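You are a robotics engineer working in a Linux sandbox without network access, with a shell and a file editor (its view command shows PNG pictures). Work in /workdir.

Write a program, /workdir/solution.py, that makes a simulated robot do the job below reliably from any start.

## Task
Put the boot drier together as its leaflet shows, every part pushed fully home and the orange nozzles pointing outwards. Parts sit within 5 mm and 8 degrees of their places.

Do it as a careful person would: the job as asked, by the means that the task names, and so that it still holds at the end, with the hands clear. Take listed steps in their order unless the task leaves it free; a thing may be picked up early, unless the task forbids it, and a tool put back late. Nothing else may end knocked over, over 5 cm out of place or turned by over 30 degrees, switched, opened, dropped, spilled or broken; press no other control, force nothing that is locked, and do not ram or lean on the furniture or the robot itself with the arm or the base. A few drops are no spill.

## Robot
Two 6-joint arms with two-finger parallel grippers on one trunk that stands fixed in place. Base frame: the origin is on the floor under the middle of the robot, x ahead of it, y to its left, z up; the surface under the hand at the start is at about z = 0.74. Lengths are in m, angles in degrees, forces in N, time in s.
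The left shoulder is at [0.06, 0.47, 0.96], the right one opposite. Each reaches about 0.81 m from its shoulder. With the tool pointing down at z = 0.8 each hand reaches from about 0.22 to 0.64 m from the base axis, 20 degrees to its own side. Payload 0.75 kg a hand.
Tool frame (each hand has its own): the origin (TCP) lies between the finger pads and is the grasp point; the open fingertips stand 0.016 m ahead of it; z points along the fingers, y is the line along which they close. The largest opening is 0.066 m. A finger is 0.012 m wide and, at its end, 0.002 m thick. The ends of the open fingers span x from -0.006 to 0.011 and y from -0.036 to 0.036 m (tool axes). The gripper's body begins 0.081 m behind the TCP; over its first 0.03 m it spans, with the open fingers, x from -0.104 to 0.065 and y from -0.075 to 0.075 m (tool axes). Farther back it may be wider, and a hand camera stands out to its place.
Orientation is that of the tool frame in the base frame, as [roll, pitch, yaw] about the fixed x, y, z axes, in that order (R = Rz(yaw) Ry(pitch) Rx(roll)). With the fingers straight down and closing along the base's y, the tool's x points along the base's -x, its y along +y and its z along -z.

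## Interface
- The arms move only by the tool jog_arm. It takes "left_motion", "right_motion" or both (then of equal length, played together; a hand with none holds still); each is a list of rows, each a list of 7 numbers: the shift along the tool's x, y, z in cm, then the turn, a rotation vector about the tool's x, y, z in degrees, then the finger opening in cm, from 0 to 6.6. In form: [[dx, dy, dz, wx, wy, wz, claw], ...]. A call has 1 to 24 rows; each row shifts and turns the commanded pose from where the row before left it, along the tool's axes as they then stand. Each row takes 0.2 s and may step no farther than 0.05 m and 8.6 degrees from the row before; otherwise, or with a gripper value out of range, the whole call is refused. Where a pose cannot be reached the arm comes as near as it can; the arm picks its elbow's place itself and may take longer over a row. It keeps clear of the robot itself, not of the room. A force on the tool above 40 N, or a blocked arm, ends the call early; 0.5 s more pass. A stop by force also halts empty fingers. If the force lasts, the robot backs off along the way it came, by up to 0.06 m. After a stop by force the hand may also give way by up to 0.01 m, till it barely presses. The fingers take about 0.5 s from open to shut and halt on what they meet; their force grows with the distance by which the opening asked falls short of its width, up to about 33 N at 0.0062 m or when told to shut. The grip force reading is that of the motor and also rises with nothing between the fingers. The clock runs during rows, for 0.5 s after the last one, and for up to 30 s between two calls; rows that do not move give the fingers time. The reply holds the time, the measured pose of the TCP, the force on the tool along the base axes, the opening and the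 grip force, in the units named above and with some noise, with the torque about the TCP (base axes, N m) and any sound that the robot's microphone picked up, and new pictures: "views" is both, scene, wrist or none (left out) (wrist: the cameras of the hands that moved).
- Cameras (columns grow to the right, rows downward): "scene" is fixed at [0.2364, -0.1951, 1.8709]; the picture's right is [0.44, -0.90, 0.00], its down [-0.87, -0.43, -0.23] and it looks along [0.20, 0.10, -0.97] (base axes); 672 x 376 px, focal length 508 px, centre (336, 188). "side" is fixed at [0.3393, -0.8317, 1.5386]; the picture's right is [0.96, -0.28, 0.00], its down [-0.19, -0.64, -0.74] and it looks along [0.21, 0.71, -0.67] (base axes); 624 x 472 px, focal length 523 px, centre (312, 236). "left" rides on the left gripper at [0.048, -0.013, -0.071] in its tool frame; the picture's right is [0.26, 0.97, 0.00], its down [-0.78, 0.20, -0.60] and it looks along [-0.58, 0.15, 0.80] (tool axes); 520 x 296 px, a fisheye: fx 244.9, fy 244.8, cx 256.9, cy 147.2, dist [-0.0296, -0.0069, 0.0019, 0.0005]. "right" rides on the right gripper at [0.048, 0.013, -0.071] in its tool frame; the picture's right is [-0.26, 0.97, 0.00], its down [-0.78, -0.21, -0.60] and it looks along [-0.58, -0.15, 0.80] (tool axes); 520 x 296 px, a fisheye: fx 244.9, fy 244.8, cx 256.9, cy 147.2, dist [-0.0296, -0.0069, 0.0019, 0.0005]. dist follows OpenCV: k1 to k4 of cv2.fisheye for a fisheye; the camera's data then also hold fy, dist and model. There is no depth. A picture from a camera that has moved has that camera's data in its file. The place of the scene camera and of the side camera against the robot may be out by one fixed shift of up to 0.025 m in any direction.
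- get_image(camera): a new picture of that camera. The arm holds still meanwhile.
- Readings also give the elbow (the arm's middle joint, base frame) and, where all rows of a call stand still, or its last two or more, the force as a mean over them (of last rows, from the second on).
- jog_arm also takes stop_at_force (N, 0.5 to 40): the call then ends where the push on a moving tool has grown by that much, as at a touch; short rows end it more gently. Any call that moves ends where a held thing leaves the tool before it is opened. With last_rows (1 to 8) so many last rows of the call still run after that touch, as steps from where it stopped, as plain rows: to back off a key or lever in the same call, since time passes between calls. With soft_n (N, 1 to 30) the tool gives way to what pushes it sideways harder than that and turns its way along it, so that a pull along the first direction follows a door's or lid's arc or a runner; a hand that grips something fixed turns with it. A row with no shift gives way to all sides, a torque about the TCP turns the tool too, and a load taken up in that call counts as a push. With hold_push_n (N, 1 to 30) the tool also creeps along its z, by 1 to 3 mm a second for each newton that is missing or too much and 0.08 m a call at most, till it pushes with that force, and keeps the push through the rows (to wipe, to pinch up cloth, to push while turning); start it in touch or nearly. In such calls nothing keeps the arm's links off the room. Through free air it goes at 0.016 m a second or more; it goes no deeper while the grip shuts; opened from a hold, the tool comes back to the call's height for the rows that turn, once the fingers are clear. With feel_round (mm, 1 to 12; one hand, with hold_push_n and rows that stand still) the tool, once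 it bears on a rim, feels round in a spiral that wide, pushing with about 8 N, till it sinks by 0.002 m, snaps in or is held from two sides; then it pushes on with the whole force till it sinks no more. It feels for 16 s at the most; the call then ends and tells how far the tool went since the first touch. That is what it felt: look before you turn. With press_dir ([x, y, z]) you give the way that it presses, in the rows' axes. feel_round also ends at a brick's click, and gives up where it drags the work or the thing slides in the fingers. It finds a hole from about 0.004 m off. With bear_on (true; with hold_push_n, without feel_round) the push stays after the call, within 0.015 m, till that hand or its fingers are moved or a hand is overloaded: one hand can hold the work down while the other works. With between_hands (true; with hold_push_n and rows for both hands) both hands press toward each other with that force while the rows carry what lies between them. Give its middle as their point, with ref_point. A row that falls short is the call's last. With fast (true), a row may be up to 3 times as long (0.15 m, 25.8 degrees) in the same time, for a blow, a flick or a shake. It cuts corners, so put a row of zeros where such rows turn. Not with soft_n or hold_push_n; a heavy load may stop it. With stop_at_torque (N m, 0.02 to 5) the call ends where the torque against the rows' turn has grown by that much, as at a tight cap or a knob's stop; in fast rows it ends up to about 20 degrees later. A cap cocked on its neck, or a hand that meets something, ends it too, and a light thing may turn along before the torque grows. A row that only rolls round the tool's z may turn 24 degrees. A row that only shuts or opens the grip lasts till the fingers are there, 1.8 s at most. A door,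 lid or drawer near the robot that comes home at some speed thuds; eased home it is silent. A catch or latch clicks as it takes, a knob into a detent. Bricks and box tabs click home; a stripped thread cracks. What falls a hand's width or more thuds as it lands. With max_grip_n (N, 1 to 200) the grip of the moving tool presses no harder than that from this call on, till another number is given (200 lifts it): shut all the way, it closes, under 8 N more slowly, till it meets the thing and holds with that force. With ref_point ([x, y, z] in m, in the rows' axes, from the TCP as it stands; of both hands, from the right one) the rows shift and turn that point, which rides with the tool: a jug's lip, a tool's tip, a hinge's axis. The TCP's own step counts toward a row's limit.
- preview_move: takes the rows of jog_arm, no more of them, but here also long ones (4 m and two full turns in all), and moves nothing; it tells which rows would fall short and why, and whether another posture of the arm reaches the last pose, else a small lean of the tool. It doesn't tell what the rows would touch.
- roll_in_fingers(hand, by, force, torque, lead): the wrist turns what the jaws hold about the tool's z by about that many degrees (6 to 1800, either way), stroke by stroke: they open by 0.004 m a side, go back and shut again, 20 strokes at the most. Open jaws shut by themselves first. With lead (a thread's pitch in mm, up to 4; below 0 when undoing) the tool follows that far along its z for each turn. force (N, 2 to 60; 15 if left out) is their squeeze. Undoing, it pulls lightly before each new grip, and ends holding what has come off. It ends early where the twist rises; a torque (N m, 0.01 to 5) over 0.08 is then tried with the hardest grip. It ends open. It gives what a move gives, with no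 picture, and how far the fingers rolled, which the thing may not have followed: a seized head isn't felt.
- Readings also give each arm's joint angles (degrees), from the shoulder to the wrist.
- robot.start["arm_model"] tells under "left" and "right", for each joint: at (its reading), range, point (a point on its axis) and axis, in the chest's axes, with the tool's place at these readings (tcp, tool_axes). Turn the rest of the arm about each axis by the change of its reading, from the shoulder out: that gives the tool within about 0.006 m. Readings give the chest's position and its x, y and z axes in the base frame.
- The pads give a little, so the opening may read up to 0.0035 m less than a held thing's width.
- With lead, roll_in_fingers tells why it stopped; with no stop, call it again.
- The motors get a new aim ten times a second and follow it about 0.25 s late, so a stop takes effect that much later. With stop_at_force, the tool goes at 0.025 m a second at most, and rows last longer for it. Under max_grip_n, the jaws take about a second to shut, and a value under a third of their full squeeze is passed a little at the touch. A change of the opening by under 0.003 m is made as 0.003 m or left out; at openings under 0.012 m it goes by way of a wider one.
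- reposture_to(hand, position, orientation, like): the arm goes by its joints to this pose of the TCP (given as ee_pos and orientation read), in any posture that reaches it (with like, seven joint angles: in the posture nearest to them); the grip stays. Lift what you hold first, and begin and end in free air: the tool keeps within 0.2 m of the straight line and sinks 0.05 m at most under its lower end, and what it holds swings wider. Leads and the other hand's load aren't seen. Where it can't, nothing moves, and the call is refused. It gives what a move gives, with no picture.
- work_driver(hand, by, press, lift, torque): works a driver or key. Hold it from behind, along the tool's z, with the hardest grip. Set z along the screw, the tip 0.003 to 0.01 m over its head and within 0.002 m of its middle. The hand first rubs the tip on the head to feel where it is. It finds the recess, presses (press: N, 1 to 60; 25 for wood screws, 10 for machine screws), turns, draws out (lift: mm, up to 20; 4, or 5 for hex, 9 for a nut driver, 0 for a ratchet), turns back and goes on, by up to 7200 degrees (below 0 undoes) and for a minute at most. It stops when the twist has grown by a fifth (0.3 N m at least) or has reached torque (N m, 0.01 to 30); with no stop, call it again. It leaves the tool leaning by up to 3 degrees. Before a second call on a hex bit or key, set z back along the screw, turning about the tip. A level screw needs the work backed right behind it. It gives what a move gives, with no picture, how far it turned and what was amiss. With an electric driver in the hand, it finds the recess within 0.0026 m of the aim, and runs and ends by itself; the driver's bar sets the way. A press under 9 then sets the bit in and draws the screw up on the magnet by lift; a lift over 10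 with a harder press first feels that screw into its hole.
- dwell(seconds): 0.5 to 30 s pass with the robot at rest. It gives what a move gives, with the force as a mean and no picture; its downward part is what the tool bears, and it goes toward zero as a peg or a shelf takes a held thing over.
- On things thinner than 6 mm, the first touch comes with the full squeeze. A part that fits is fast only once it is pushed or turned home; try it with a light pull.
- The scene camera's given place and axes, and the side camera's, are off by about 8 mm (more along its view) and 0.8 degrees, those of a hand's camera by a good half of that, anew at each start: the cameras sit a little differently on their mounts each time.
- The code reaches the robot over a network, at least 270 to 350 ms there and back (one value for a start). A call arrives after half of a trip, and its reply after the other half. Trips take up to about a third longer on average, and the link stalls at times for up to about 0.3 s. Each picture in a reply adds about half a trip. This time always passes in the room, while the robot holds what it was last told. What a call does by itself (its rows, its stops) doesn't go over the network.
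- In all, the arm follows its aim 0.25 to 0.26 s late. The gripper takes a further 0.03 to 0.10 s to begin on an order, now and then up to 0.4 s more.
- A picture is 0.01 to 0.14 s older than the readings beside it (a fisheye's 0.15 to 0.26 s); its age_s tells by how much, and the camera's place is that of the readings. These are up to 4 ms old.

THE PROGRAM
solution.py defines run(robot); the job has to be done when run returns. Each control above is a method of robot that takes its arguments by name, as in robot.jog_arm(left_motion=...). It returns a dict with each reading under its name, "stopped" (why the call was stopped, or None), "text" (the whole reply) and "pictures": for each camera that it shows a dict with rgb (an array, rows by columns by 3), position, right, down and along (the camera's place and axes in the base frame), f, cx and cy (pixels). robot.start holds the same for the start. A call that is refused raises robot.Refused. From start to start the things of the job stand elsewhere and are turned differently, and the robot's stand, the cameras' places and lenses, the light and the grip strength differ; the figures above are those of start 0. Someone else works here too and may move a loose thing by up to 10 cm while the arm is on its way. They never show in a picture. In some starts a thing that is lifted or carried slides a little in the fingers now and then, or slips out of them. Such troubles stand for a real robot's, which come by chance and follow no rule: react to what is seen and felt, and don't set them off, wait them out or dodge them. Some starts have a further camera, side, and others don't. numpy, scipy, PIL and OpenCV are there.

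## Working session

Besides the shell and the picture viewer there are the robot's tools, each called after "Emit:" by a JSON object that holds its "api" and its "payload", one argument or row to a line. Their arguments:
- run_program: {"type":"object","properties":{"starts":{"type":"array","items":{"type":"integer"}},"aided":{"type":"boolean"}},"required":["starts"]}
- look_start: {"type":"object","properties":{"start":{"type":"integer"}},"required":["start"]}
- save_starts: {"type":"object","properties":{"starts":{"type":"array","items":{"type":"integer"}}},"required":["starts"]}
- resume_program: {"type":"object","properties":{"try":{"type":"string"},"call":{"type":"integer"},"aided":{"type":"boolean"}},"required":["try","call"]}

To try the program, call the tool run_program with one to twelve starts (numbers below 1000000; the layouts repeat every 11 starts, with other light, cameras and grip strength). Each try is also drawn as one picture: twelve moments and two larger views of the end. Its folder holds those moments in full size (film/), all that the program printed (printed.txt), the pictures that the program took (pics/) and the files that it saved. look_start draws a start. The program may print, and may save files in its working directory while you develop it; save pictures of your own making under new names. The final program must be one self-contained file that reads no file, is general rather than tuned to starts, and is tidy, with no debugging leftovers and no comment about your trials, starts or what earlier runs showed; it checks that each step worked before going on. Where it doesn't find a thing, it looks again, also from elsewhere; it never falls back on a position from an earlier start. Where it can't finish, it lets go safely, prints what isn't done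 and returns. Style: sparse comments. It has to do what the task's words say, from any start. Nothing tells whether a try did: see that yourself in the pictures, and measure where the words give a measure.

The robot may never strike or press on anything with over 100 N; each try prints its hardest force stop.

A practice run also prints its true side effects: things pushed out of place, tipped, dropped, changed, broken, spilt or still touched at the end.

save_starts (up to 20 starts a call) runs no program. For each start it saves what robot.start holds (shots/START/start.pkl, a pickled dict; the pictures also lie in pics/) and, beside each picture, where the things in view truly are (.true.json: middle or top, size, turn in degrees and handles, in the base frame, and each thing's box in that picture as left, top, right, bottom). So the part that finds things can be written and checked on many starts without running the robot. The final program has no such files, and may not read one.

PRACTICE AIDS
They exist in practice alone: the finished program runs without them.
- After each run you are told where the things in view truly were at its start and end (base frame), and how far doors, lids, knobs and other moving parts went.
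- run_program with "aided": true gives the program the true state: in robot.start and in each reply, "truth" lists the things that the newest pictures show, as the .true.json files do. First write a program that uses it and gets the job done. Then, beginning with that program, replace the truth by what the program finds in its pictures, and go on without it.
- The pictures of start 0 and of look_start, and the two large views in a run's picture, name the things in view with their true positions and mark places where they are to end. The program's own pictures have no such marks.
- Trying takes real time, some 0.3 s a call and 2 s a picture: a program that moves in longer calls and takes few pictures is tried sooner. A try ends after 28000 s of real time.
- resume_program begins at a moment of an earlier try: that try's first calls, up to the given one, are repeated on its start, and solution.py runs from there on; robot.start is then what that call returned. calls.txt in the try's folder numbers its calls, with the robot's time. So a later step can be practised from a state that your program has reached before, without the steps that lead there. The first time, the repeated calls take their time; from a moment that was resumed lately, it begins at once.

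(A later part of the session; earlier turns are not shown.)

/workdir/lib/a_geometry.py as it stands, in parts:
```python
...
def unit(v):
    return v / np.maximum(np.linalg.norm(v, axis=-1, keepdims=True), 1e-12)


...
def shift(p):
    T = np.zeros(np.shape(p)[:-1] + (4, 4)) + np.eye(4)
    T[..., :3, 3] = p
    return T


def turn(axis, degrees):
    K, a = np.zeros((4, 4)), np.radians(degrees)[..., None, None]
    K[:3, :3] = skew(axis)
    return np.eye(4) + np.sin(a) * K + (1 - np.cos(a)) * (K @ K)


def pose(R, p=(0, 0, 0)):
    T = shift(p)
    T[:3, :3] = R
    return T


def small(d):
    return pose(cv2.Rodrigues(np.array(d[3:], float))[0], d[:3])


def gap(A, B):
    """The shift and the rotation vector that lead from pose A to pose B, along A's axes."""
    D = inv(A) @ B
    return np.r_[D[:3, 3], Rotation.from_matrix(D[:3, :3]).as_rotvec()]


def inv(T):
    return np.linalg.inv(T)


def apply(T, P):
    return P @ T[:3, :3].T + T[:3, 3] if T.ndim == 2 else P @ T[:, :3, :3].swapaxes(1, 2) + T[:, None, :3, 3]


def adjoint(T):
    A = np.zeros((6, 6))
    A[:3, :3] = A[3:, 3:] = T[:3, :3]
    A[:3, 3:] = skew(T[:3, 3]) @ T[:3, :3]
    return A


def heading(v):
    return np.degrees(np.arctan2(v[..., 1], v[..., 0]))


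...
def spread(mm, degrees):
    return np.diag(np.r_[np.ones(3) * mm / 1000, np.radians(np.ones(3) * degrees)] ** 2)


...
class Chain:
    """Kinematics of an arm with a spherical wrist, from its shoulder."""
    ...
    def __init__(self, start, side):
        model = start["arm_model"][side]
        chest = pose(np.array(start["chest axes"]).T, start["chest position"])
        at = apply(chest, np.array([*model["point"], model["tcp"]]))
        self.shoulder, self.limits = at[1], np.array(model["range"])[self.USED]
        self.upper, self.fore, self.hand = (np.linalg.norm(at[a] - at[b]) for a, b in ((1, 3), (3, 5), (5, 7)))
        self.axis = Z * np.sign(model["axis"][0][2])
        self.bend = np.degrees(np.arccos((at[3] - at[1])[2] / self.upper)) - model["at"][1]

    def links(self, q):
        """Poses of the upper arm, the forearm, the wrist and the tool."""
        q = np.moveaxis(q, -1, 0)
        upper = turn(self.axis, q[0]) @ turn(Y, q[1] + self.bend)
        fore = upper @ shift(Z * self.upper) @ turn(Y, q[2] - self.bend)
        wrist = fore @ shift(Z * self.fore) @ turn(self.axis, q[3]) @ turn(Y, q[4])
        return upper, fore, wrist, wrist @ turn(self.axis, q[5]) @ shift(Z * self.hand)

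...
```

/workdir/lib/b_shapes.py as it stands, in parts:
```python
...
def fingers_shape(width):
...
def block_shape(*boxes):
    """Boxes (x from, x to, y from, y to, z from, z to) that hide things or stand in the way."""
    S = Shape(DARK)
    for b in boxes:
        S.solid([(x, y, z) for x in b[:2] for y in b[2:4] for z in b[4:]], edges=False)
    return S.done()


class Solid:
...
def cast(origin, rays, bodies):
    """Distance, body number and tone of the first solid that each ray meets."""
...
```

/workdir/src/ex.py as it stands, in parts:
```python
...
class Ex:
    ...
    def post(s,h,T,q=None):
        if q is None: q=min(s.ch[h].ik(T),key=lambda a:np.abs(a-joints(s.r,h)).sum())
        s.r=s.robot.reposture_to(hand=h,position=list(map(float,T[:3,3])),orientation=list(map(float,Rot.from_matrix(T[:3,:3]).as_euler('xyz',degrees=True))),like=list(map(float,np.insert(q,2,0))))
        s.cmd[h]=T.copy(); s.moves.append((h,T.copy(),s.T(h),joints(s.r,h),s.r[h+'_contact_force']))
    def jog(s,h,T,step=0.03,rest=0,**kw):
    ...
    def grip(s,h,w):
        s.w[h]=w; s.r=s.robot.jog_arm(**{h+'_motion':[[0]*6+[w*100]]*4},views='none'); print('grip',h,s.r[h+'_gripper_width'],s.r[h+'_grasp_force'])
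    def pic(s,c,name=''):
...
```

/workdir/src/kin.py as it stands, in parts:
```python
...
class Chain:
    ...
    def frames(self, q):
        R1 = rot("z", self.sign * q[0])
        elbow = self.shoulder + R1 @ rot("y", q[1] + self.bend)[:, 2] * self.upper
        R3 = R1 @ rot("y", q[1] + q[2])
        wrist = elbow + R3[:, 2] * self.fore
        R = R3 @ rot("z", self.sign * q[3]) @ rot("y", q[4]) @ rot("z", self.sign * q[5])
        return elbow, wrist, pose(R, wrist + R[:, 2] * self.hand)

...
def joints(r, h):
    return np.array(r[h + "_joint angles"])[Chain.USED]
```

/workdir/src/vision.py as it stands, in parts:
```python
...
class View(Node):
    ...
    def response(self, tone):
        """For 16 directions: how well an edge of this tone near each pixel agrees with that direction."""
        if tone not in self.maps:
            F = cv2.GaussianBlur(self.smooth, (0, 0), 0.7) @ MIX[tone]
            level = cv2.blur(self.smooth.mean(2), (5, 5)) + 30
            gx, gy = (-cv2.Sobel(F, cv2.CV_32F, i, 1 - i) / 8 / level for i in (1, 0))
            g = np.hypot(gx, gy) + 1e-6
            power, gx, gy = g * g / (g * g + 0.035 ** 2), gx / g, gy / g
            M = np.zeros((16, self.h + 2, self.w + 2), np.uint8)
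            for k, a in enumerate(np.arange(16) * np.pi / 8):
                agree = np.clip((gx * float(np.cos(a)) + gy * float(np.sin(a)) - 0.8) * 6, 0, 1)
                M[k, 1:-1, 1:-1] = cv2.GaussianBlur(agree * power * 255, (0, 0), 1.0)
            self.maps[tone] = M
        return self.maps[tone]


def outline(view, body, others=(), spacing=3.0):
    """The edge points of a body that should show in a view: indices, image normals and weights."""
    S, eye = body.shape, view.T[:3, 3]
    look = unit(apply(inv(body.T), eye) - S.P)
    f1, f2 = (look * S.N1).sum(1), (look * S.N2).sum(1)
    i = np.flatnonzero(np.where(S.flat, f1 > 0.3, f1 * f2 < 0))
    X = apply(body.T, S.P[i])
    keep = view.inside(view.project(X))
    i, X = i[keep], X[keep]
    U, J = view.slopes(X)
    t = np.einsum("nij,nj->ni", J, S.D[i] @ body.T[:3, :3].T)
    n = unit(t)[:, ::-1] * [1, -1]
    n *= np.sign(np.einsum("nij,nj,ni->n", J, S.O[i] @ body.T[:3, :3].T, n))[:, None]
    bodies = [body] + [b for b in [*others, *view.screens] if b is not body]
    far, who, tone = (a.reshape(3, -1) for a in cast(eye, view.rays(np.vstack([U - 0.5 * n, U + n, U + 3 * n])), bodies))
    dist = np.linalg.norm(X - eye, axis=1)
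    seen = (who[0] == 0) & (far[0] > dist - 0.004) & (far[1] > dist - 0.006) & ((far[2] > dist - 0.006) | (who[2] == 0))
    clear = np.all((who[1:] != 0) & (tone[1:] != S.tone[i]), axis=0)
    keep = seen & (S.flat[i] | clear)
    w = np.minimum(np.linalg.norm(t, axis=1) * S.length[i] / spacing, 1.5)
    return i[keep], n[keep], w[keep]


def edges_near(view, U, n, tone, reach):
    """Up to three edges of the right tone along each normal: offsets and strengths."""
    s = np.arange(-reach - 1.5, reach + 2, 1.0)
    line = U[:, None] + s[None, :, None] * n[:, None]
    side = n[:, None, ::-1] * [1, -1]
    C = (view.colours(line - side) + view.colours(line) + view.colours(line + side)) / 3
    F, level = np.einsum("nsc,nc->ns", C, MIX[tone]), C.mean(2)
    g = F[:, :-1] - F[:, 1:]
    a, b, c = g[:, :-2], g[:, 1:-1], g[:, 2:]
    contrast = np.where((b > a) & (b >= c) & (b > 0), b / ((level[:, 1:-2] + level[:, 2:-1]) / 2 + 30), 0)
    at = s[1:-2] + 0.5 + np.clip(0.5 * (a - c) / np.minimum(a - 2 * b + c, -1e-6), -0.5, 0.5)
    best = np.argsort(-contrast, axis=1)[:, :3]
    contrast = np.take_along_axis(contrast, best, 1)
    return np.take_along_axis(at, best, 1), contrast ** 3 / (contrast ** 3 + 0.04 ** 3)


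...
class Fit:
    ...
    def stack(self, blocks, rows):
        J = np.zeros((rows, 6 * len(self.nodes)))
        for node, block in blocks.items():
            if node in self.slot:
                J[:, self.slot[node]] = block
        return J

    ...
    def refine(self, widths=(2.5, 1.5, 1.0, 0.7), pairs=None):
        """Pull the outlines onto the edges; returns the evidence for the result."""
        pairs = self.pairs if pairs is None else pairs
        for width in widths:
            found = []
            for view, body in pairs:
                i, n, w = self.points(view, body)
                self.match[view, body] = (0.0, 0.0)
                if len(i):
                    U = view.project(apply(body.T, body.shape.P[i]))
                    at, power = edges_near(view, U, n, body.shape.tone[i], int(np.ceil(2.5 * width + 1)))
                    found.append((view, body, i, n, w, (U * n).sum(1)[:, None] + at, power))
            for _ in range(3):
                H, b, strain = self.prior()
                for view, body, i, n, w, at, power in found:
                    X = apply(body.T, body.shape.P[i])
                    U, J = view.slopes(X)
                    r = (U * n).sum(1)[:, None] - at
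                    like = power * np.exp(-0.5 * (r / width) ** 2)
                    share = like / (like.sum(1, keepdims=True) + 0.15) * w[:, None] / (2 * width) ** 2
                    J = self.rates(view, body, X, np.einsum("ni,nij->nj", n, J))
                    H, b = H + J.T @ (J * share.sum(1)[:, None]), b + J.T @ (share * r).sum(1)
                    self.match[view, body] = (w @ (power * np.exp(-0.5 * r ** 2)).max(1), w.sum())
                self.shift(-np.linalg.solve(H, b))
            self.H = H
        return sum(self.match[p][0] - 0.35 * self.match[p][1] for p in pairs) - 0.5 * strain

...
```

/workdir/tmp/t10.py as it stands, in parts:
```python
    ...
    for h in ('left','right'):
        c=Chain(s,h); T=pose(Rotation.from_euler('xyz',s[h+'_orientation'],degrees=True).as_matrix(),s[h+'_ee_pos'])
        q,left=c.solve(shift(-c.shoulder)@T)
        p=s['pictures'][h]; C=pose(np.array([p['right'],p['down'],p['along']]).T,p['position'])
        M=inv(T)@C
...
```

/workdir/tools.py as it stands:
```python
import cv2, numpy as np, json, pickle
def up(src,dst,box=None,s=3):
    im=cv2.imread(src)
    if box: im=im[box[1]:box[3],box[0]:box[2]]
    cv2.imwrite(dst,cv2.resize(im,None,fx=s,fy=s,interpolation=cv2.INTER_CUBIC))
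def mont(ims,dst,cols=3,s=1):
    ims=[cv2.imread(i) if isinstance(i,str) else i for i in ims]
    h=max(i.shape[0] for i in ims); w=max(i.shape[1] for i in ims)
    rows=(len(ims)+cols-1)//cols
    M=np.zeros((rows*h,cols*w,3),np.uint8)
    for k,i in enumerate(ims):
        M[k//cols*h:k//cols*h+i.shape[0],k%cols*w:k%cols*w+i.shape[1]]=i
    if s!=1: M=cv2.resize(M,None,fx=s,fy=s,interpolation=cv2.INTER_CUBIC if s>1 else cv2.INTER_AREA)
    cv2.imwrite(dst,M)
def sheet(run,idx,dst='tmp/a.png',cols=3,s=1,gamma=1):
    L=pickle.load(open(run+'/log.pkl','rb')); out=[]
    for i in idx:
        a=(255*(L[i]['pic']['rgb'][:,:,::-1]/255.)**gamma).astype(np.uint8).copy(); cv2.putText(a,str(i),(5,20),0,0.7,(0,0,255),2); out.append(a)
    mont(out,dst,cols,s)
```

```bash
cd /workdir && cat > lib/c_belief.py <<'E'
from b_shapes import *

# ---------------------------------------------------------------- belief: one Kalman filter over all poses


class Frame:
    """An uncertain pose in the frame of its parent (None: the world)."""

    def __init__(self, parent, value, shape=None):
        self.parent, self.value, self.shape = parent, value, shape

    def local(self):
        return self.value

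    def nudged(self, value, d):
        return value @ small(d)

    def rates(self):
        return np.eye(6)

    def line(self):
        return [self] + (self.parent.line() if self.parent else [])


class Joints(Frame):
    """The tool's pose by the joint readings, which are off by uncertain offsets."""

    def __init__(self, parent, chain):
        super().__init__(parent, np.zeros(6))
        self.chain, self.q = chain, np.zeros(6)

    def local(self):
        return self.chain.tool(self.q + self.value)

    def nudged(self, value, d):
        return value + d

    def rates(self):
        return self.chain.rates(self.q + self.value)


class Belief:
    def __init__(self):
        self.frames, self.P = [], np.zeros((0, 0))

    def slot(self, frame):
        k = self.frames.index(frame)
        return slice(6 * k, 6 * k + 6)

    def add(self, frame, cov):
        self.frames.append(frame)
        self.P = np.pad(self.P, (0, 6))
        self.loosen(frame, cov)
        self.refresh()
        return frame

    def drop(self, frame):
        self.P = np.delete(np.delete(self.P, self.slot(frame), 0), self.slot(frame), 1)
        self.frames.remove(frame)

    def refresh(self):
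        for f in sorted(self.frames, key=lambda f: len(f.line())):
            f.T = f.parent.T @ f.local() if f.parent else f.local()

    def loosen(self, frame, cov, keep=1.0):
        s = self.slot(frame)
        self.P[s] *= keep
        self.P[:, s] *= keep
        self.P[s, s] += cov

    def rates(self, a, b):
        """How b's pose in a's frame changes with the errors, along b's axes."""
        G, ours, theirs = np.zeros((6, len(self.P))), b.line(), a.line() if a else []
        for f in set(ours) ^ set(theirs):
            G[:, self.slot(f)] = adjoint(inv(b.T) @ f.T) @ f.rates() * (1 if f in ours else -1)
        return G

    def doubt(self, a, b):
        G = self.rates(a, b)
        return G @ self.P @ G.T

    def values(self):
        return [f.value for f in self.frames]

    def correct(self, values, d):
        for f, value, step in zip(self.frames, values, d.reshape(-1, 6)):
            f.value = f.nudged(value, step)
        self.refresh()

    def hang(self, frame, parent):
        """From now on the frame moves with this parent."""
        A = np.eye(len(self.P))
        A[self.slot(frame)] = self.rates(parent, frame)
        self.P = A @ self.P @ A.T
        frame.parent, frame.value = parent, inv(parent.T) @ frame.T if parent else frame.T

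    def assume(self, a, b, T, cov):
        """Takes in that b, as seen from a, stands where the world pose T now is."""
        G = self.rates(a, b)
        gain = np.linalg.solve(G @ self.P @ G.T + cov, G @ self.P).T
        self.P = self.P - gain @ G @ self.P
        self.P = (self.P + self.P.T) / 2
        self.correct(self.values(), gain @ gap(b.T, T))
E
cat > lib/d_vision.py <<'E'
from c_belief import *

# ---------------------------------------------------------------- pictures

MIX = np.array([[-1 / 3] * 3, [1 / 3] * 3, [1, -0.3, -0.7], [-1, 0.6, 0.4], [-0.6, 1, -0.4]], np.float32)
MODEL_ERROR = spread(0.2, 0.2)


def camera_pose(picture):
    axes = np.array([picture["right"], picture["down"], picture["along"]]).T
    return pose(Rotation.from_matrix(axes).as_matrix(), picture["position"])


class View:
    def __init__(self, picture, eye):
        self.eye, self.maps = eye, {}
        self.rgb = cv2.GaussianBlur(np.asarray(picture["rgb"], np.float32), (0, 0), 0.6)
        self.size = np.array(self.rgb.shape[1::-1])
        self.f = np.array([picture["f"], picture.get("fy", picture["f"])])
        self.c = np.array([picture["cx"], picture["cy"]]) - 0.5
        self.dist = picture["dist"] if picture.get("model") == "fisheye" else None

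    def bend(self, t):
        return t * (1 + sum(k * t ** (2 * i + 2) for i, k in enumerate(self.dist)))

    def project(self, points):
        P = (points - self.eye.T[:3, 3]) @ self.eye.T[:3, :3]
        if self.dist is None:
            return P[..., :2] / np.maximum(P[..., 2:], 1e-3) * self.f + self.c
        r = np.maximum(np.hypot(P[..., :1], P[..., 1:2]), 1e-9)
        return P[..., :2] / r * self.bend(np.minimum(np.arctan2(r, P[..., 2:]), 1.5)) * self.f + self.c

    def rays(self, U):
        p = (U - self.c) / self.f
        if self.dist is None:
            return unit(np.c_[p, np.ones(len(p))]) @ self.eye.T[:3, :3].T
        r = np.maximum(np.linalg.norm(p, axis=1), 1e-9)
        t = r.copy()
        for _ in range(6):
            t += r - self.bend(t)
        return np.c_[p / r[:, None] * np.sin(t)[:, None], np.cos(t)] @ self.eye.T[:3, :3].T

    def inside(self, U):
        ok = np.all((U > 4) & (U < self.size - 5), axis=-1)
        return ok if self.dist is None else ok & (np.linalg.norm((U - self.c) / self.f, axis=-1) < 1.0)

    def slopes(self, T, P):
        """Pixels of a body's points, and how they change along the body's axes."""
        U = self.project(apply(T, P + np.eye(4, 3, -1)[:, None] * 1e-5))
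        return U[0], np.moveaxis(U[1:] - U[0], 0, -1) / 1e-5

    def colours(self, U):
        U = U.astype(np.float32)
        return cv2.remap(self.rgb, U[..., 0], U[..., 1], cv2.INTER_CUBIC, borderMode=cv2.BORDER_REPLICATE)

    def lookup(self, image, U, *layer):
        p = np.clip(U + 0.5, 0, self.size - 1).astype(int)
        return image[(*layer, p[..., 1], p[..., 0])]

    def response(self, tone):
        """For 16 directions: how well an edge of this tone near each pixel agrees with that direction."""
        if tone not in self.maps:
            F = cv2.GaussianBlur(self.rgb, (0, 0), 0.7) @ MIX[tone]
            level = cv2.blur(self.rgb.mean(2), (5, 5)) + 30
            gx, gy = (-cv2.Sobel(F, cv2.CV_32F, i, 1 - i) / 8 / level for i in (1, 0))
            g = np.hypot(gx, gy) + 1e-6
            power, gx, gy = g * g / (g * g + 0.035 ** 2), gx / g, gy / g
            M = np.zeros((16, *g.shape), np.float32)
            for k, a in enumerate(np.arange(16) * np.pi / 8):
                agree = np.clip((gx * float(np.cos(a)) + gy * float(np.sin(a)) - 0.8) * 6, 0, 1)
                M[k, 1:-1, 1:-1] = cv2.GaussianBlur(agree * power, (0, 0), 1.0)[1:-1, 1:-1]
            self.maps[tone] = M
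        return self.maps[tone]


def sector(n):
    return np.round(heading(n) / 22.5).astype(int) % 16


def rim(view, body):
    """The edge points of a body that face the camera: indices, pixels, outward normals and weights."""
    S = body.shape
    look = unit(apply(inv(body.T), view.eye.T[:3, 3]) - S.P)
    f1, f2 = (look * S.N1).sum(1), (look * S.N2).sum(1)
    i = np.flatnonzero(np.where(S.flat, f1 > 0.3, f1 * f2 < 0))
    U, J = view.slopes(body.T, S.P[i])
    t = np.einsum("nij,nj->ni", J, S.D[i])
    n = unit(t)[:, ::-1] * [1, -1]
    n *= np.sign(np.einsum("nij,nj,ni->n", J, S.out[i], n))[:, None]
    return i, U, n, np.minimum(np.linalg.norm(t, axis=1) * S.length[i] / 3, 1.5)


def outline(view, body, others=()):
    """Those of them that should show in the picture."""
    found = rim(view, body)
    i, U, n, w = (a[view.inside(found[1])] for a in found)
    S, eye = body.shape, view.eye.T[:3, 3]
    rays = view.rays(np.vstack([U - 0.5 * n, U + n, U + 3 * n]))
    far, who, tone = (a.reshape(3, -1) for a in cast(eye, rays, [body] + [b for b in others if b is not body]))
    dist = np.linalg.norm(apply(body.T, S.P[i]) - eye, axis=1)
    seen = (who[0] == 0) & (far[0] > dist - 0.004) & (far[1] > dist - 0.006) & ((far[2] > dist - 0.006) | (who[2] == 0))
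    keep = seen & (S.flat[i] | np.all((who[1:] != 0) & (tone[1:] != S.tones[i]), axis=0))
    return i[keep], U[keep], n[keep], w[keep]


def edges_near(view, U, n, tones, reach):
    """Up to three edges of the right tone along each normal: offsets and strengths."""
    s = np.arange(-reach - 1.5, reach + 2, 1.0)
    line, side = U[:, None] + s[None, :, None] * n[:, None], n[:, None, ::-1] * [1, -1]
    C = (view.colours(line - side) + view.colours(line) + view.colours(line + side)) / 3
    F, level = np.einsum("nsc,nc->ns", C, MIX[tones]), C.mean(2)
    g = F[:, :-1] - F[:, 1:]
    a, b, c = g[:, :-2], g[:, 1:-1], g[:, 2:]
    contrast = np.where((b > a) & (b >= c) & (b > 0), b / ((level[:, 1:-2] + level[:, 2:-1]) / 2 + 30), 0)
    at = s[1:-2] + 0.5 + np.clip(0.5 * (a - c) / np.minimum(a - 2 * b + c, -1e-6), -0.5, 0.5)
    best = np.argsort(-contrast, axis=1)[:, :3]
    contrast = np.take_along_axis(contrast, best, 1)
    return np.take_along_axis(at, best, 1), contrast ** 3 / (contrast ** 3 + 0.04 ** 3)


class Fit:
    """Moves the belief until the bodies' outlines lie on the picture's edges; ends with keep()."""

    def __init__(self, belief, view, bodies, others):
        self.belief, self.view, self.bodies, self.others = belief, view, bodies, others
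        G = np.vstack([belief.rates(view.eye, b) for b in bodies])
        root = np.linalg.cholesky(G @ belief.P @ G.T + np.eye(len(G)) * 1e-12)
        self.gain = np.linalg.solve(root, G @ belief.P).T
        self.root = dict(zip(bodies, np.split(root, len(bodies))))
        self.start, self.z = belief.values(), np.zeros(len(G))
        self.terms, self.hits, self.shown = {}, dict.fromkeys(bodies, 0.0), dict.fromkeys(bodies, 0.0)

    def go(self, z):
        self.z = z
        self.belief.correct(self.start, self.gain @ z)

    def solve(self, terms):
        H, g = np.eye(len(self.z)), self.z.copy()
        for body, (Hb, gb) in terms.items():
            H, g = H + self.root[body].T @ Hb @ self.root[body], g + self.root[body].T @ gb
        self.go(self.z - np.linalg.solve(H, g))
        return H

    def refine(self, widths):
        for width in widths:
            found, self.terms = {}, {}
            for body in self.bodies:
                i, U, n, w = outline(self.view, body, self.others)
                self.hits[body], self.shown[body] = 0.0, w.sum()
                if len(i):
                    at, power = edges_near(self.view, U, n, body.shape.tones[i], int(np.ceil(2.5 * width + 1)))
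                    found[body] = body.shape.P[i], n, w, (U * n).sum(1)[:, None] + at, power
            for _ in range(3):
                for body, (P, n, w, at, power) in found.items():
                    U, J = self.view.slopes(body.T, P)
                    r = (U * n).sum(1)[:, None] - at
                    like = power * np.exp(-0.5 * (r / width) ** 2)
                    share = like / (like.sum(1, keepdims=True) + 0.15) * w[:, None] / (2 * width) ** 2
                    g = np.einsum("ni,nij->nj", n, J)
                    J = np.c_[g, np.cross(P, g)]
                    self.terms[body] = J.T @ (J * share.sum(1)[:, None]), J.T @ (share * r).sum(1)
                    self.hits[body] = w @ (power * np.exp(-0.5 * r ** 2)).max(1)
                last = self.z
                self.solve(self.terms)
        self.go(last)
        self.evidence = sum(self.hits.values()) - 0.35 * sum(self.shown.values()) - 0.5 * self.z @ self.z
        return self

    def search(self, tries=3, span=3.0):
        """Slides the outlines along the three most uncertain ways and refines the best places."""
        found = []
        for body in self.bodies:
            i, U, n, w = outline(self.view, body, self.others)
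            P = body.shape.P[i]
            J = self.view.slopes(body.T, P)[1]
            found.append((U, np.concatenate([J, np.cross(P[:, None], J)], -1) @ self.root[body], n, w, body.shape.tones[i]))
        U, A, N, W, tones = map(np.concatenate, zip(*found))
        if W.sum() < 5:
            return self.refine([1.0])
        pick = np.searchsorted(np.cumsum(W), (np.arange(160) + 0.5) / 160 * W.sum())
        _, size, ways = np.linalg.svd(A[pick].reshape(320, -1) / np.sqrt(160), full_matrices=False)
        size, ways = size[:3], ways[:3]
        step = max(1.5, (np.prod(2 * span * size + 1.5) / 40000) ** (1 / 3))
        grid = np.stack(np.meshgrid(*[np.arange(-int(span * s / step), int(span * s / step) + 1) * step / s for s in size]), -1)
        grid = grid[(grid * grid).sum(-1) <= span ** 2]
        score = -0.64 * (grid * grid).sum(1)
        for k in pick:
            score += self.view.lookup(self.view.response(tones[k])[sector(N[k])], U[k] + grid @ (A[k] @ ways.T).T)
        results = []
        for attempt in range(2 * tries):
            if attempt % 2 == 0:
                z = grid[np.argmax(score)]
                score[np.linalg.norm((grid - z) * size, axis=1) < 4] = -np.inf
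            self.go(z @ ways)
            self.refine((6.0, 4.0, 2.5, 1.5, 0.8) if attempt % 2 else (2.0, 1.3, 0.8))
            results.append((self.evidence, self.z, self.terms, dict(self.hits), dict(self.shown)))
            if sum(self.hits.values()) > 0.72 * sum(self.shown.values()) or (attempt % 2 and not np.isfinite(score.max())):
                break
        self.evidence, z, self.terms, self.hits, self.shown = max(results, key=lambda r: r[0])
        self.go(z)
        return self

    def quality(self, body):
        return self.hits[body] / (self.shown[body] + 2)

    def keep(self, bodies=()):
        """Takes in what was measured of these bodies, and forgets the rest."""
        terms = {}
        for body in bodies:
            H, g = self.terms[body]
            damp = np.linalg.inv(np.eye(6) + H @ MODEL_ERROR)
            terms[body] = damp @ H, damp @ g
        H = self.solve(terms)
        P = self.belief.P - self.gain @ (np.eye(len(H)) - np.linalg.inv(H)) @ self.gain.T
        self.belief.P = (P + P.T) / 2
E
cat > lib/e_arm.py <<'E'
from d_vision import *

# ---------------------------------------------------------------- arms

OPEN = 0.066
PLAY = np.array([0.23, 0.7, 0.33, 0.13, 0.1, 0.3])
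FLEX = spread(1.2, 0.3)
# Balls (x, y, z, radius) round a finger and round the rest of the hand.
FINGER = np.array([(2, 1, 13, 4), (1.5, 3, 5, 6.5), (0.5, 6, -6, 9), (-1, 10, -20, 13), (8, 16, -38, 13), (-10, 16, -38, 13),
                   (14, 19, -55, 15), (-15, 19, -55, 15), (0, 21, -76, 22)]) / 1000
HAND = np.array([(0, y, -98, 23) for y in (-55, -28, 0, 28, 55)]
                + [(52, 0, -80, 22), (32, 0, -105, 18), (-82, 0, -105, 30), (-48, 0, -118, 22),
                   (0, 0, -130, 38), (0, 0, -165, 35), (0, 0, -200, 42)]) / 1000
HAND_SHAPE = block_shape((-22, 22, -72, 72, -118, -81), (-104, -58, -23, 23, -128, -83), (-60, 0, -16, 16, -135, -100),
                         (-32, 32, -36, 36, -235, -115))
LINK_SHAPE = block_shape((-32, 32, -38, 38, -35, 300))


class Arm:
    """One arm: its readings, its command, and what is believed of its true pose."""

    def __init__(self, robot, side, belief):
        self.robot, self.side, self.belief = robot, side, belief
        self.chain = Chain(robot.start, side)
        self.root = belief.add(Frame(None, shift(self.chain.shoulder)), spread(3, 0.5))
        self.joints = belief.add(Joints(self.root, self.chain), np.diag([1.3, 1.3, 1.3, 2.6, 2.6, 2.6]) ** 2)
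        self.hand = belief.add(Frame(self.joints, np.eye(4)), FLEX)
        self.mount = inv(self.reading(robot.start)) @ camera_pose(robot.start["pictures"][side])
        self.eye = belief.add(Frame(self.hand, self.mount), spread(4.5, 0.5))
        self.opening, self.width, self.held, self.sag = OPEN, None, None, np.zeros(6)
        self.read(robot.start)
        self.aim = self.q

    @property
    def q(self):
        return self.joints.q

    def reading(self, reply):
        R = Rotation.from_euler("xyz", reply[self.side + "_orientation"], degrees=True).as_matrix()
        return pose(R, reply[self.side + "_ee_pos"])

    def stand(self, T):
        """Takes in a reading of the tool's pose."""
        q = self.chain.solve(shift(-self.chain.shoulder) @ T)[0]
        keep = np.exp(-np.linalg.norm((q - self.q) * [1, 1, 1, 0.5, 0.5, 0.3]) / 30)
        self.joints.q = q
        self.hand.value = small(gap(np.eye(4), self.hand.value) * keep)
        self.belief.loosen(self.hand, FLEX * (1 - keep ** 2), keep)
        self.belief.refresh()

    def read(self, reply):
        self.reply, self.force = reply, np.array(reply[self.side + "_contact_force"])
        width = reply[self.side + "_gripper_width"]
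        if self.width is None or abs(width - self.width) > 0.0003:
            self.width, self.hand.shape = width, fingers_shape(width)
        self.stand(self.reading(reply))

    def tool(self, q):
        return self.root.T @ self.chain.tool(q + self.joints.value) @ self.hand.value

    def solve(self, T):
        """Readings that bring the tool to these true poses, and how much room they leave (below 0: none)."""
        q, left = self.chain.solve(inv(self.root.T) @ T @ inv(self.hand.value))
        bent = q[..., 4] - 14
        q = q - self.joints.value
        free = np.minimum(q - self.chain.limits[:, 0], self.chain.limits[:, 1] - q).min(-1) - 5
        return q, np.minimum((left - 0.005) / 0.025, np.minimum(free, bent) / 15)

    def balls(self, q, width=None):
        """Centres and radii of balls round the fingers, the hand and the forearm."""
        _, fore, _, T = (self.root.T @ link for link in self.chain.links(np.atleast_2d(q) + self.joints.value))
        finger = FINGER + [0, (self.opening if width is None else width) / 2, 0, 0]
        B = np.vstack([finger, finger * [1, -1, 1, 1], HAND])
        along = np.outer([0, 0.06, 0.12, 0.18, 0.24], Z)
        return np.concatenate([apply(T @ self.hand.value, B[:, :3]), apply(fore, along)], 1), np.r_[B[:, 3], [0.045] * 5]

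    def solids(self, q=None):
        upper, fore, _, T = (self.root.T @ link for link in self.chain.links((self.q if q is None else q) + self.joints.value))
        return [Solid(upper, LINK_SHAPE), Solid(fore, LINK_SHAPE), Solid(T, HAND_SHAPE), Solid(T, self.hand.shape)]

    def rows(self, aims):
        poses = self.chain.tool(np.array([self.aim, *aims]))
        steps = [gap(A, B) for A, B in zip(poses, poses[1:])]
        return [[*map(float, d[:3] * 100), *map(float, np.degrees(d[3:])), self.opening * 100] for d in steps]

    def jog(self, rows, **options):
        self.read(self.robot.jog_arm(**{self.side + "_motion": rows}, views="none", **options))
        return not self.reply["stopped"]

    def rest(self, n=1):
        return [[0.0] * 6 + [self.opening * 100]] * n

    def follow(self, path, step=0.035, **options):
        """Goes through these joint readings, allowing for sag and play. False if it was stopped."""
        aims, at, slack = [self.aim], self.q, self.aim - self.q - self.sag
        for q in path:
            slack = np.where(np.abs(q - at) > 0.02, PLAY * np.sign(q - at), slack)
            before, at, first = at, q, aims[-1]
            line = self.chain.tool(np.linspace(first, q + self.sag + slack, 12))
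            moves = np.abs([gap(A, B) for A, B in zip(line, line[1:])])
            n = max(np.linalg.norm(moves[:, :3], axis=1).max() / step, np.linalg.norm(moves[:, 3:], axis=1).max() / 0.125)
            aims += list(np.linspace(first, q + self.sag + slack, int(11 * n) + 2)[1:])
        began = self.q
        for k in range(1, len(aims), 23):
            rows = self.rows(aims[k:k + 23])
            self.aim = aims[k:k + 23][-1]
            if not self.jog(rows + self.rest(), **options):
                self.aim = self.q + self.sag
                return False
        load = self.aim - self.q
        moved = np.abs(self.q - began) > 0.15
        self.sag = np.where(moved, load - slack, np.clip(self.sag, load - PLAY, load + PLAY))
        return True

    def anchor(self):
        """Sets the command anew, in free air, after something has shifted it."""
        aim = self.q + self.sag
        T = shift(self.chain.shoulder) @ self.chain.tool(aim)
        try:
            self.read(self.robot.reposture_to(
                hand=self.side, position=T[:3, 3].tolist(), like=np.insert(aim, 2, 0).tolist(),
                orientation=Rotation.from_matrix(T[:3, :3]).as_euler("xyz", degrees=True).tolist()))
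            self.aim = aim
        except self.robot.Refused:
            pass

    def grip(self, opening):
        self.opening = opening
        return self.jog(self.rest(3))
E
cat > solution.py <<'E'
import sys, pickle, time; sys.path.insert(0,'/workdir/lib')
from e_arm import *
DOWN=np.diag([-1.,1,-1,1])
def run(robot):
    B=Belief(); arms={h:Arm(robot,h,B) for h in ('left','right')}; log=[]; moves=[]
    def pic(c):
        r=robot.get_image(camera=c)
        log.append(dict(c=c,pic=r['pictures'][c],truth=r.get('truth'),r={h:{k:v for k,v in a.reply.items() if k!='pictures'} for h,a in arms.items()}))
    def go(h,p,az,tilt):
        a=arms[h]; T=shift(np.array(p))@turn(Z,az)@turn(Y,-tilt)@DOWN@inv(shift(a.mount[:3,3]))
        q,room=a.solve(T); t=time.time(); q0=a.q; ok=a.follow([q])
        moves.append((h,q0,a.aim,a.q,q)); print(h,ok,room.round(2),(a.q-q).round(2),a.sag.round(2),round(time.time()-t,1),a.reply['time_s'])
    for a in arms.values(): a.anchor()
    go('left',(0.36,0.36,1.12),0,8); go('right',(0.36,-0.36,1.10),0,8)
    pic('left'); pic('right'); pic('scene')
    go('left',(0.46,0.15,1.12),-25,8); pic('left')
    go('left',(0.48,0.40,1.12),0,0); pic('left')
    go('right',(0.44,-0.10,1.06),15,8); pic('right')
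    go('right',(0.48,-0.28,1.03),0,0); pic('right')
    go('right',(0.42,-0.45,1.03),10,5); pic('right')
    for h,a in arms.items():
        a.grip(0.02); pic(h); a.grip(OPEN)
    pickle.dump(dict(start=robot.start,log=log,moves=moves),open('log.pkl','wb'))
E
```

```text
(no output)
```

Emit:
{"api": "run_program", "payload": {
  "starts": [9,1],
  "aided": true
}}

```text
start 9: the program ran to its end; ended at 34 s after 23 calls; force stops 0; side effects: none; picture: runs/007_start9/film.png
truly, at the start (base frame, m): boot drier base middle [0.599, 0.036, 0.777], turned -76.0 degrees; long pipe middle [0.585, 0.362, 0.823], turned -90.0 degrees; short pipe middle [0.495, 0.361, 0.788], turned -90.0 degrees; boot nozzle middle [0.552, -0.209, 0.783], turned -87.0 degrees; glove paddle middle [0.468, -0.218, 0.788], turned -87.0 degrees; long pipe middle [0.585, 0.272, 0.823], turned -90.0 degrees; short pipe middle [0.495, 0.271, 0.788], turned -90.0 degrees; boot nozzle middle [0.524, -0.402, 0.764], turned -172.0 degrees; glove paddle middle [0.663, -0.321, 0.788], turned 89.0 degrees; charcoal filter middle [0.655, -0.26, 0.774], turned -87.0 degrees; pipe tray middle [0.54, 0.317, 0.746], turned -90.0 degrees
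truly, at the end (base frame, m): boot drier base middle [0.599, 0.036, 0.777], turned -76.0 degrees; long pipe middle [0.585, 0.362, 0.823], turned -90.0 degrees; short pipe middle [0.495, 0.361, 0.788], turned -90.0 degrees; boot nozzle middle [0.552, -0.209, 0.783], turned -87.0 degrees; glove paddle middle [0.468, -0.218, 0.788], turned -87.0 degrees; long pipe middle [0.585, 0.272, 0.823], turned -90.0 degrees; short pipe middle [0.495, 0.271, 0.788], turned -90.0 degrees; boot nozzle middle [0.524, -0.402, 0.764], turned -172.0 degrees; glove paddle middle [0.663, -0.321, 0.788], turned 89.0 degrees; charcoal filter middle [0.655, -0.26, 0.774], turned -87.0 degrees; yellow t-shirt middle [0.583, -0.551, 0.772], its own corners (two of the hem, then the upper outer ends) [[0.504, -0.555, 0.741], [0.576, -0.547, 0.741], [0.632, -0.649, 0.741], [0.528, -0.474, 0.741]], the middle of its top edge [0.667, -0.573, 0.745], 21% lying open; nozzle tray middle [0.565, -0.265, 0.748], turned -87.0 degrees; pipe tray middle [0.54, 0.317, 0.746], turned -90.0 degrees; teal towel middle [0.555, 0.592, 0.761], its own corners [[0.572, 0.6, 0.743], [0.666, 0.631, 0.754], [0.521, 0.617, 0.777], [0.407, 0.65, 0.743]], 24% lying open; boot drier leaflet middle [0.839, -0.298, 0.873], turned -88.0 degrees
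left True 2.68 [-0.43  0.62  0.22 -0.05  0.52 -0.49] [ 0.43 -0.62 -0.22  0.05 -0.52  0.49] 1.6 4.5
right True 2.95 [-0.25  0.54  0.73  0.01 -0.02 -0.4 ] [ 0.25 -0.54 -0.73 -0.01  0.02  0.4 ] 2.0 7.5
left True -0.5 [ 0.81 -0.58  2.8   0.06 -1.51  0.88] [-0.38 -0.04 -3.03 -0.    0.99 -0.39] 2.2 12.1
left True 1.59 [-0.52  1.25 -3.24  0.14  1.47 -0.4 ] [ 0.14 -1.29  0.22 -0.15 -0.48  0.01] 2.0 15.4
right True 0.16 [ 0.39  1.26 -0.84 -0.04  0.49  0.31] [-0.14 -1.8   0.11  0.03 -0.47  0.09] 2.3 18.9
right True 2.35 [-0.59 -0.59  0.7   0.24 -0.62 -0.31] [ 0.44 -1.21 -0.59 -0.21  0.16  0.4 ] 1.9 21.8
right True 3.48 [ 0.36 -0.59 -0.11 -0.33  0.26  0.78] [ 0.09 -0.62 -0.48  0.12 -0.1  -0.37] 1.7 24.4

start 1: the program ran to its end; ended at 33 s after 23 calls; force stops 0; side effects: none; picture: runs/007_start1/film.png
truly, at the start (base frame, m): boot drier base middle [0.588, 0.067, 0.777], turned -95.0 degrees; long pipe middle [0.595, 0.379, 0.823], turned -84.0 degrees; short pipe middle [0.506, 0.369, 0.788], turned -84.0 degrees; boot nozzle middle [0.521, -0.146, 0.783], turned -90.0 degrees; glove paddle middle [0.436, -0.149, 0.788], turned -90.0 degrees; long pipe middle [0.605, 0.289, 0.823], turned -84.0 degrees; short pipe middle [0.515, 0.28, 0.788], turned -84.0 degrees; boot nozzle middle [0.619, -0.272, 0.783], turned 22.0 degrees; glove paddle middle [0.466, -0.367, 0.784], turned 113.0 degrees; charcoal filter middle [0.621, -0.202, 0.774], turned -90.0 degrees; yellow t-shirt middle [0.583, -0.501, 0.772], its own corners (two of the hem, then the upper outer ends) [[0.504, -0.505, 0.741], [0.576, -0.497, 0.741], [0.632, -0.599, 0.741], [0.528, -0.424, 0.741]], the middle of its top edge [0.667, -0.523, 0.745], 21% lying open
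truly, at the end (base frame, m): boot drier base middle [0.588, 0.067, 0.777], turned -95.0 degrees; long pipe middle [0.595, 0.379, 0.823], turned -84.0 degrees; short pipe middle [0.506, 0.369, 0.788], turned -84.0 degrees; boot nozzle middle [0.521, -0.146, 0.783], turned -90.0 degrees; glove paddle middle [0.436, -0.149, 0.788], turned -90.0 degrees; long pipe middle [0.605, 0.289, 0.823], turned -84.0 degrees; short pipe middle [0.515, 0.28, 0.788], turned -84.0 degrees; boot nozzle middle [0.619, -0.272, 0.783], turned 22.0 degrees; glove paddle middle [0.466, -0.367, 0.784], turned 113.0 degrees; charcoal filter middle [0.621, -0.202, 0.774], turned -90.0 degrees; yellow t-shirt middle [0.583, -0.501, 0.772], its own corners (two of the hem, then the upper outer ends) [[0.504, -0.505, 0.741], [0.576, -0.497, 0.741], [0.632, -0.599, 0.741], [0.528, -0.424, 0.741]], the middle of its top edge [0.667, -0.523, 0.745], 21% lying open; pipe tray middle [0.555, 0.329, 0.746], turned -84.0 degrees; nozzle tray middle [0.531, -0.202, 0.748], turned -90.0 degrees; teal towel middle [0.555, 0.642, 0.761], its own corners [[0.572, 0.65, 0.743], [0.666, 0.681, 0.754], [0.521, 0.667, 0.777], [0.407, 0.7, 0.743]], 24% lying open; boot drier leaflet middle [0.818, -0.239, 0.873], turned -88.0 degrees
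left True 2.69 [ 0.05  0.87  0.37 -0.12  0.16  0.11] [-0.05 -0.87 -0.37  0.12 -0.16 -0.11] 1.5 4.4
right True 2.94 [ 0.08  0.12  1.2  -0.33  0.14  0.3 ] [-0.08 -0.12 -1.2   0.33 -0.14 -0.3 ] 2.1 7.6
left True -0.5 [-0.09 -3.57  7.15  0.23 -3.82 -0.02] [ 0.04  2.7  -7.52 -0.11  3.67 -0.09] 2.3 12.0
left True 1.59 [-0.19  3.74 -7.04 -0.17  3.62 -0.32] [ 0.23 -1.04 -0.48  0.06  0.04  0.23] 1.9 15.2
right True 0.13 [ 0.07  0.5   0.94  0.32 -0.69 -0.31] [-0.15 -0.62 -2.14  0.01  0.56  0.01] 2.3 18.7
right True 2.34 [-0.51  0.16 -1.3  -0.03  0.52 -0.01] [ 0.36 -0.77 -0.83  0.03  0.04  0.02] 1.9 21.5
right True 3.47 [ 0.46  0.05 -0.18  0.03 -0.26  0.25] [-0.09 -0.82 -0.65 -0.    0.31 -0.23] 1.6 23.9
```

```bash
cd /workdir && ls -la --time-style=full-iso runs/007_start9/log.pkl runs/007_start1/log.pkl && python - <<'E'
import pickle
from tools import *
ims=[]
for k in (9,1):
    L=pickle.load(open(f'runs/007_start{k}/log.pkl','rb'))['log']
    ims+=[l['pic']['rgb'][:,:,::-1] for l in L if l['c']!='scene'][:8 if k==9 else 7]
mont(ims,'tmp/a.png',3,1.1)
E
```

```text
-rw-r--r-- 1 agent agent 7564472 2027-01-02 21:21:20.201719778 +0000 runs/007_start1/log.pkl
-rw-r--r-- 1 agent agent 7563737 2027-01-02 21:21:21.257719817 +0000 runs/007_start9/log.pkl
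```

View /workdir/tmp/a.png

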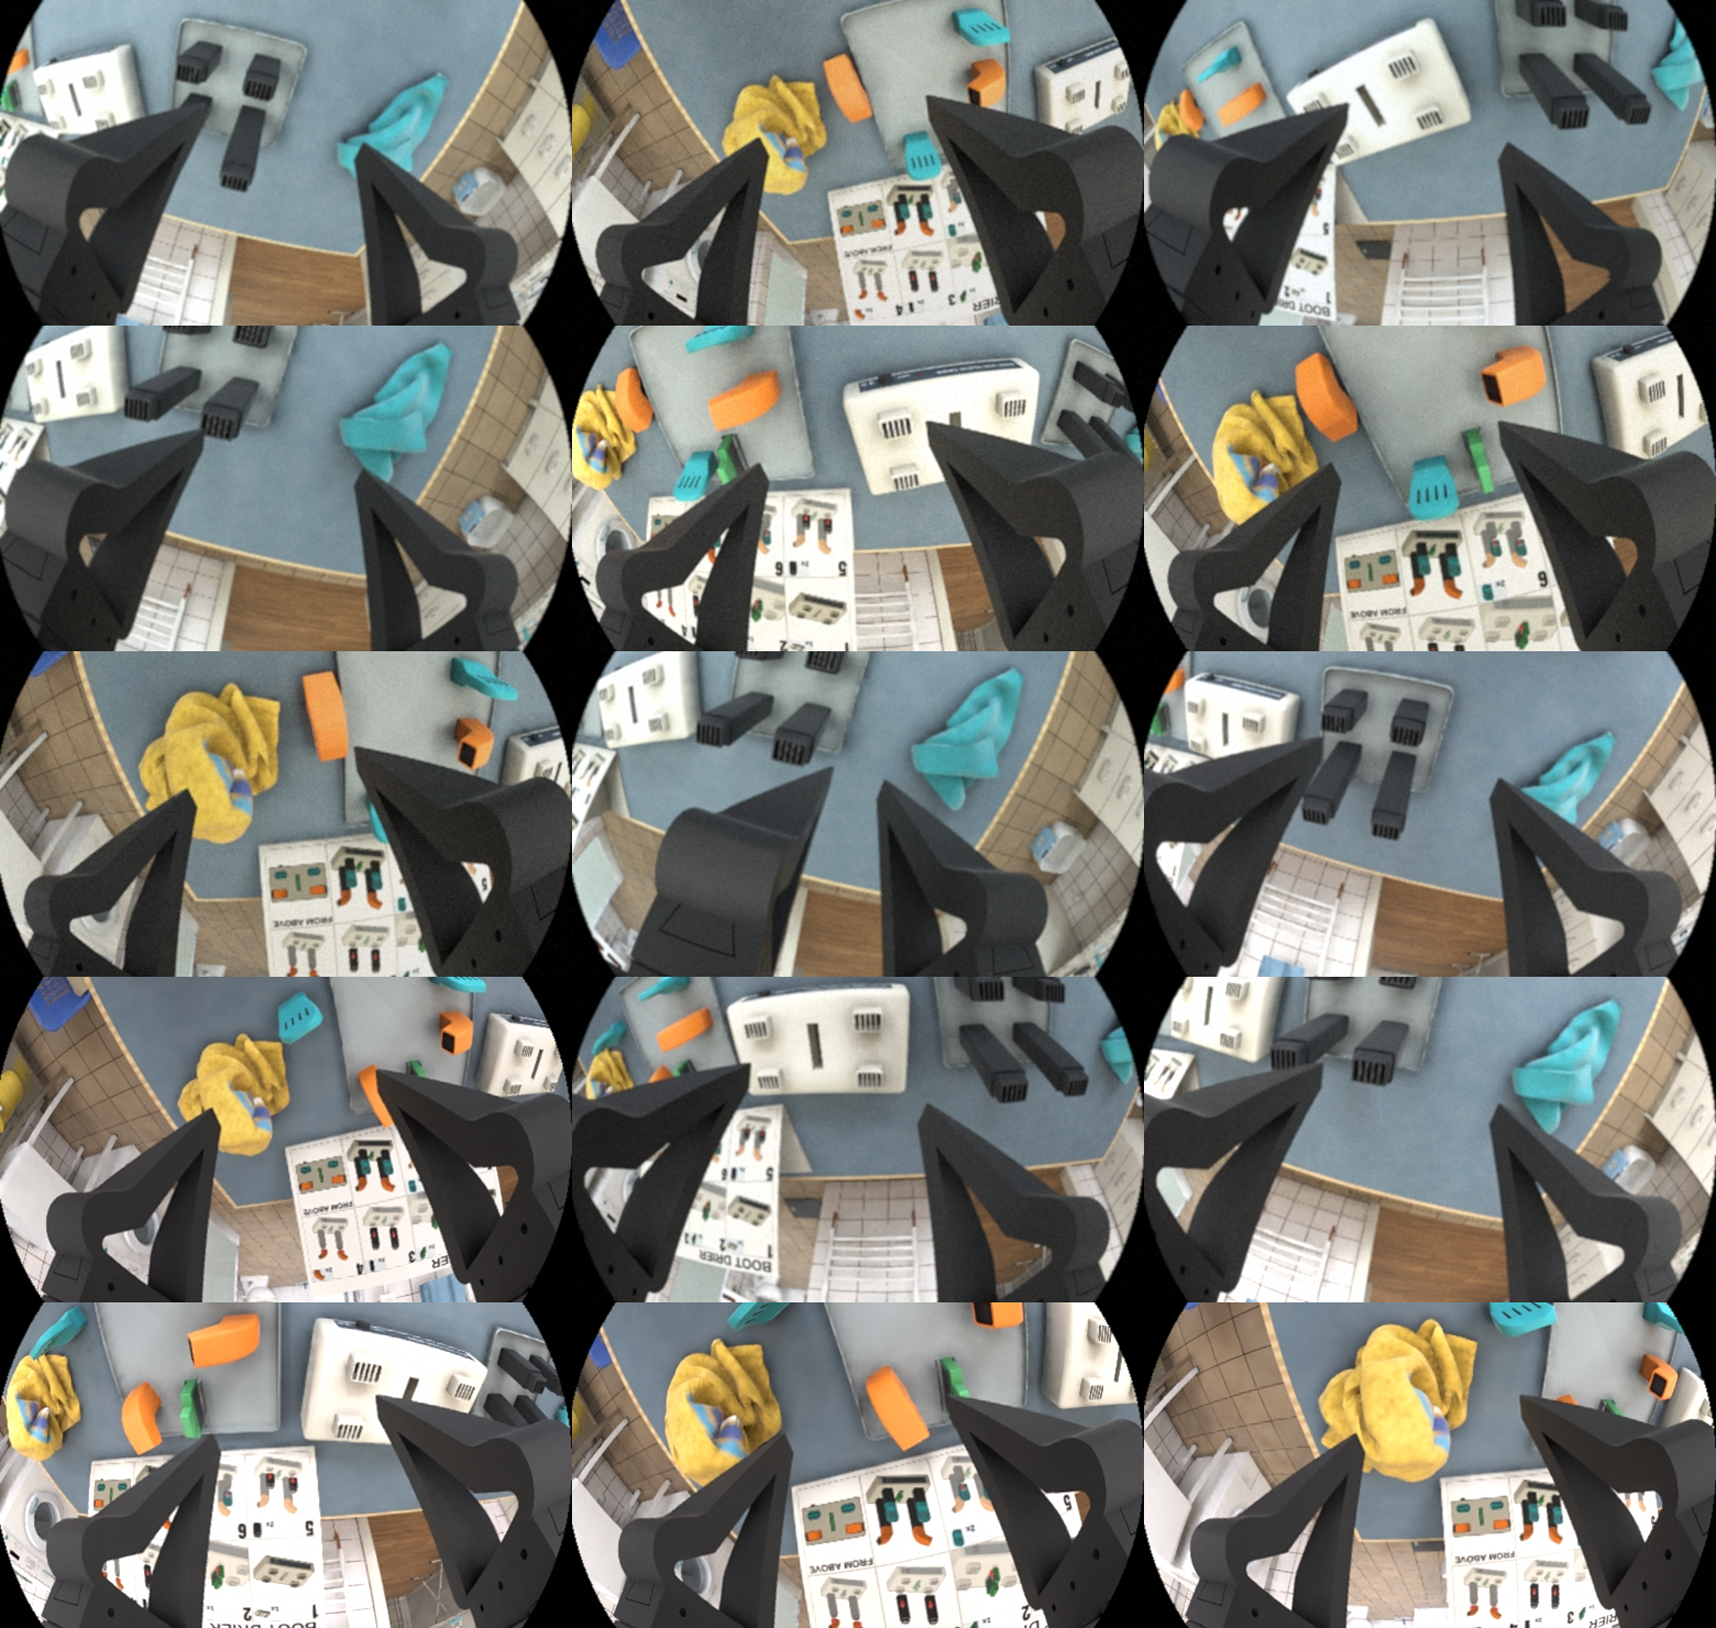

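```bash
cd /workdir && python - <<'E'
s=open('solution.py').read()
a=s.index("    go('left',(0.36"); b=s.index("    for h,a in arms.items():\n        a.grip")
s=s[:a]+"""    go('left',(0.33,0.34,1.12),0,18); go('right',(0.33,-0.30,1.10),0,15)
    pic('left'); pic('right'); pic('scene')
    go('left',(0.36,0.20,1.10),-25,20); pic('left')
    go('left',(0.42,0.46,1.10),-25,14); pic('left')
    go('right',(0.36,-0.13,1.06),12,20); pic('right')
    go('right',(0.46,-0.36,1.05),5,10); pic('right')
"""+"    pickle.dump(dict(start=robot.start,log=log,moves=moves),open('log.pkl','wb'))\n"
s=s.replace("; print(h,ok,room.round(2),(a.q-q).round(2),a.sag.round(2),round(time.time()-t,1),a.reply['time_s'])","")
open('solution.py','w').write(s)
E
```

```text
(no output)
```

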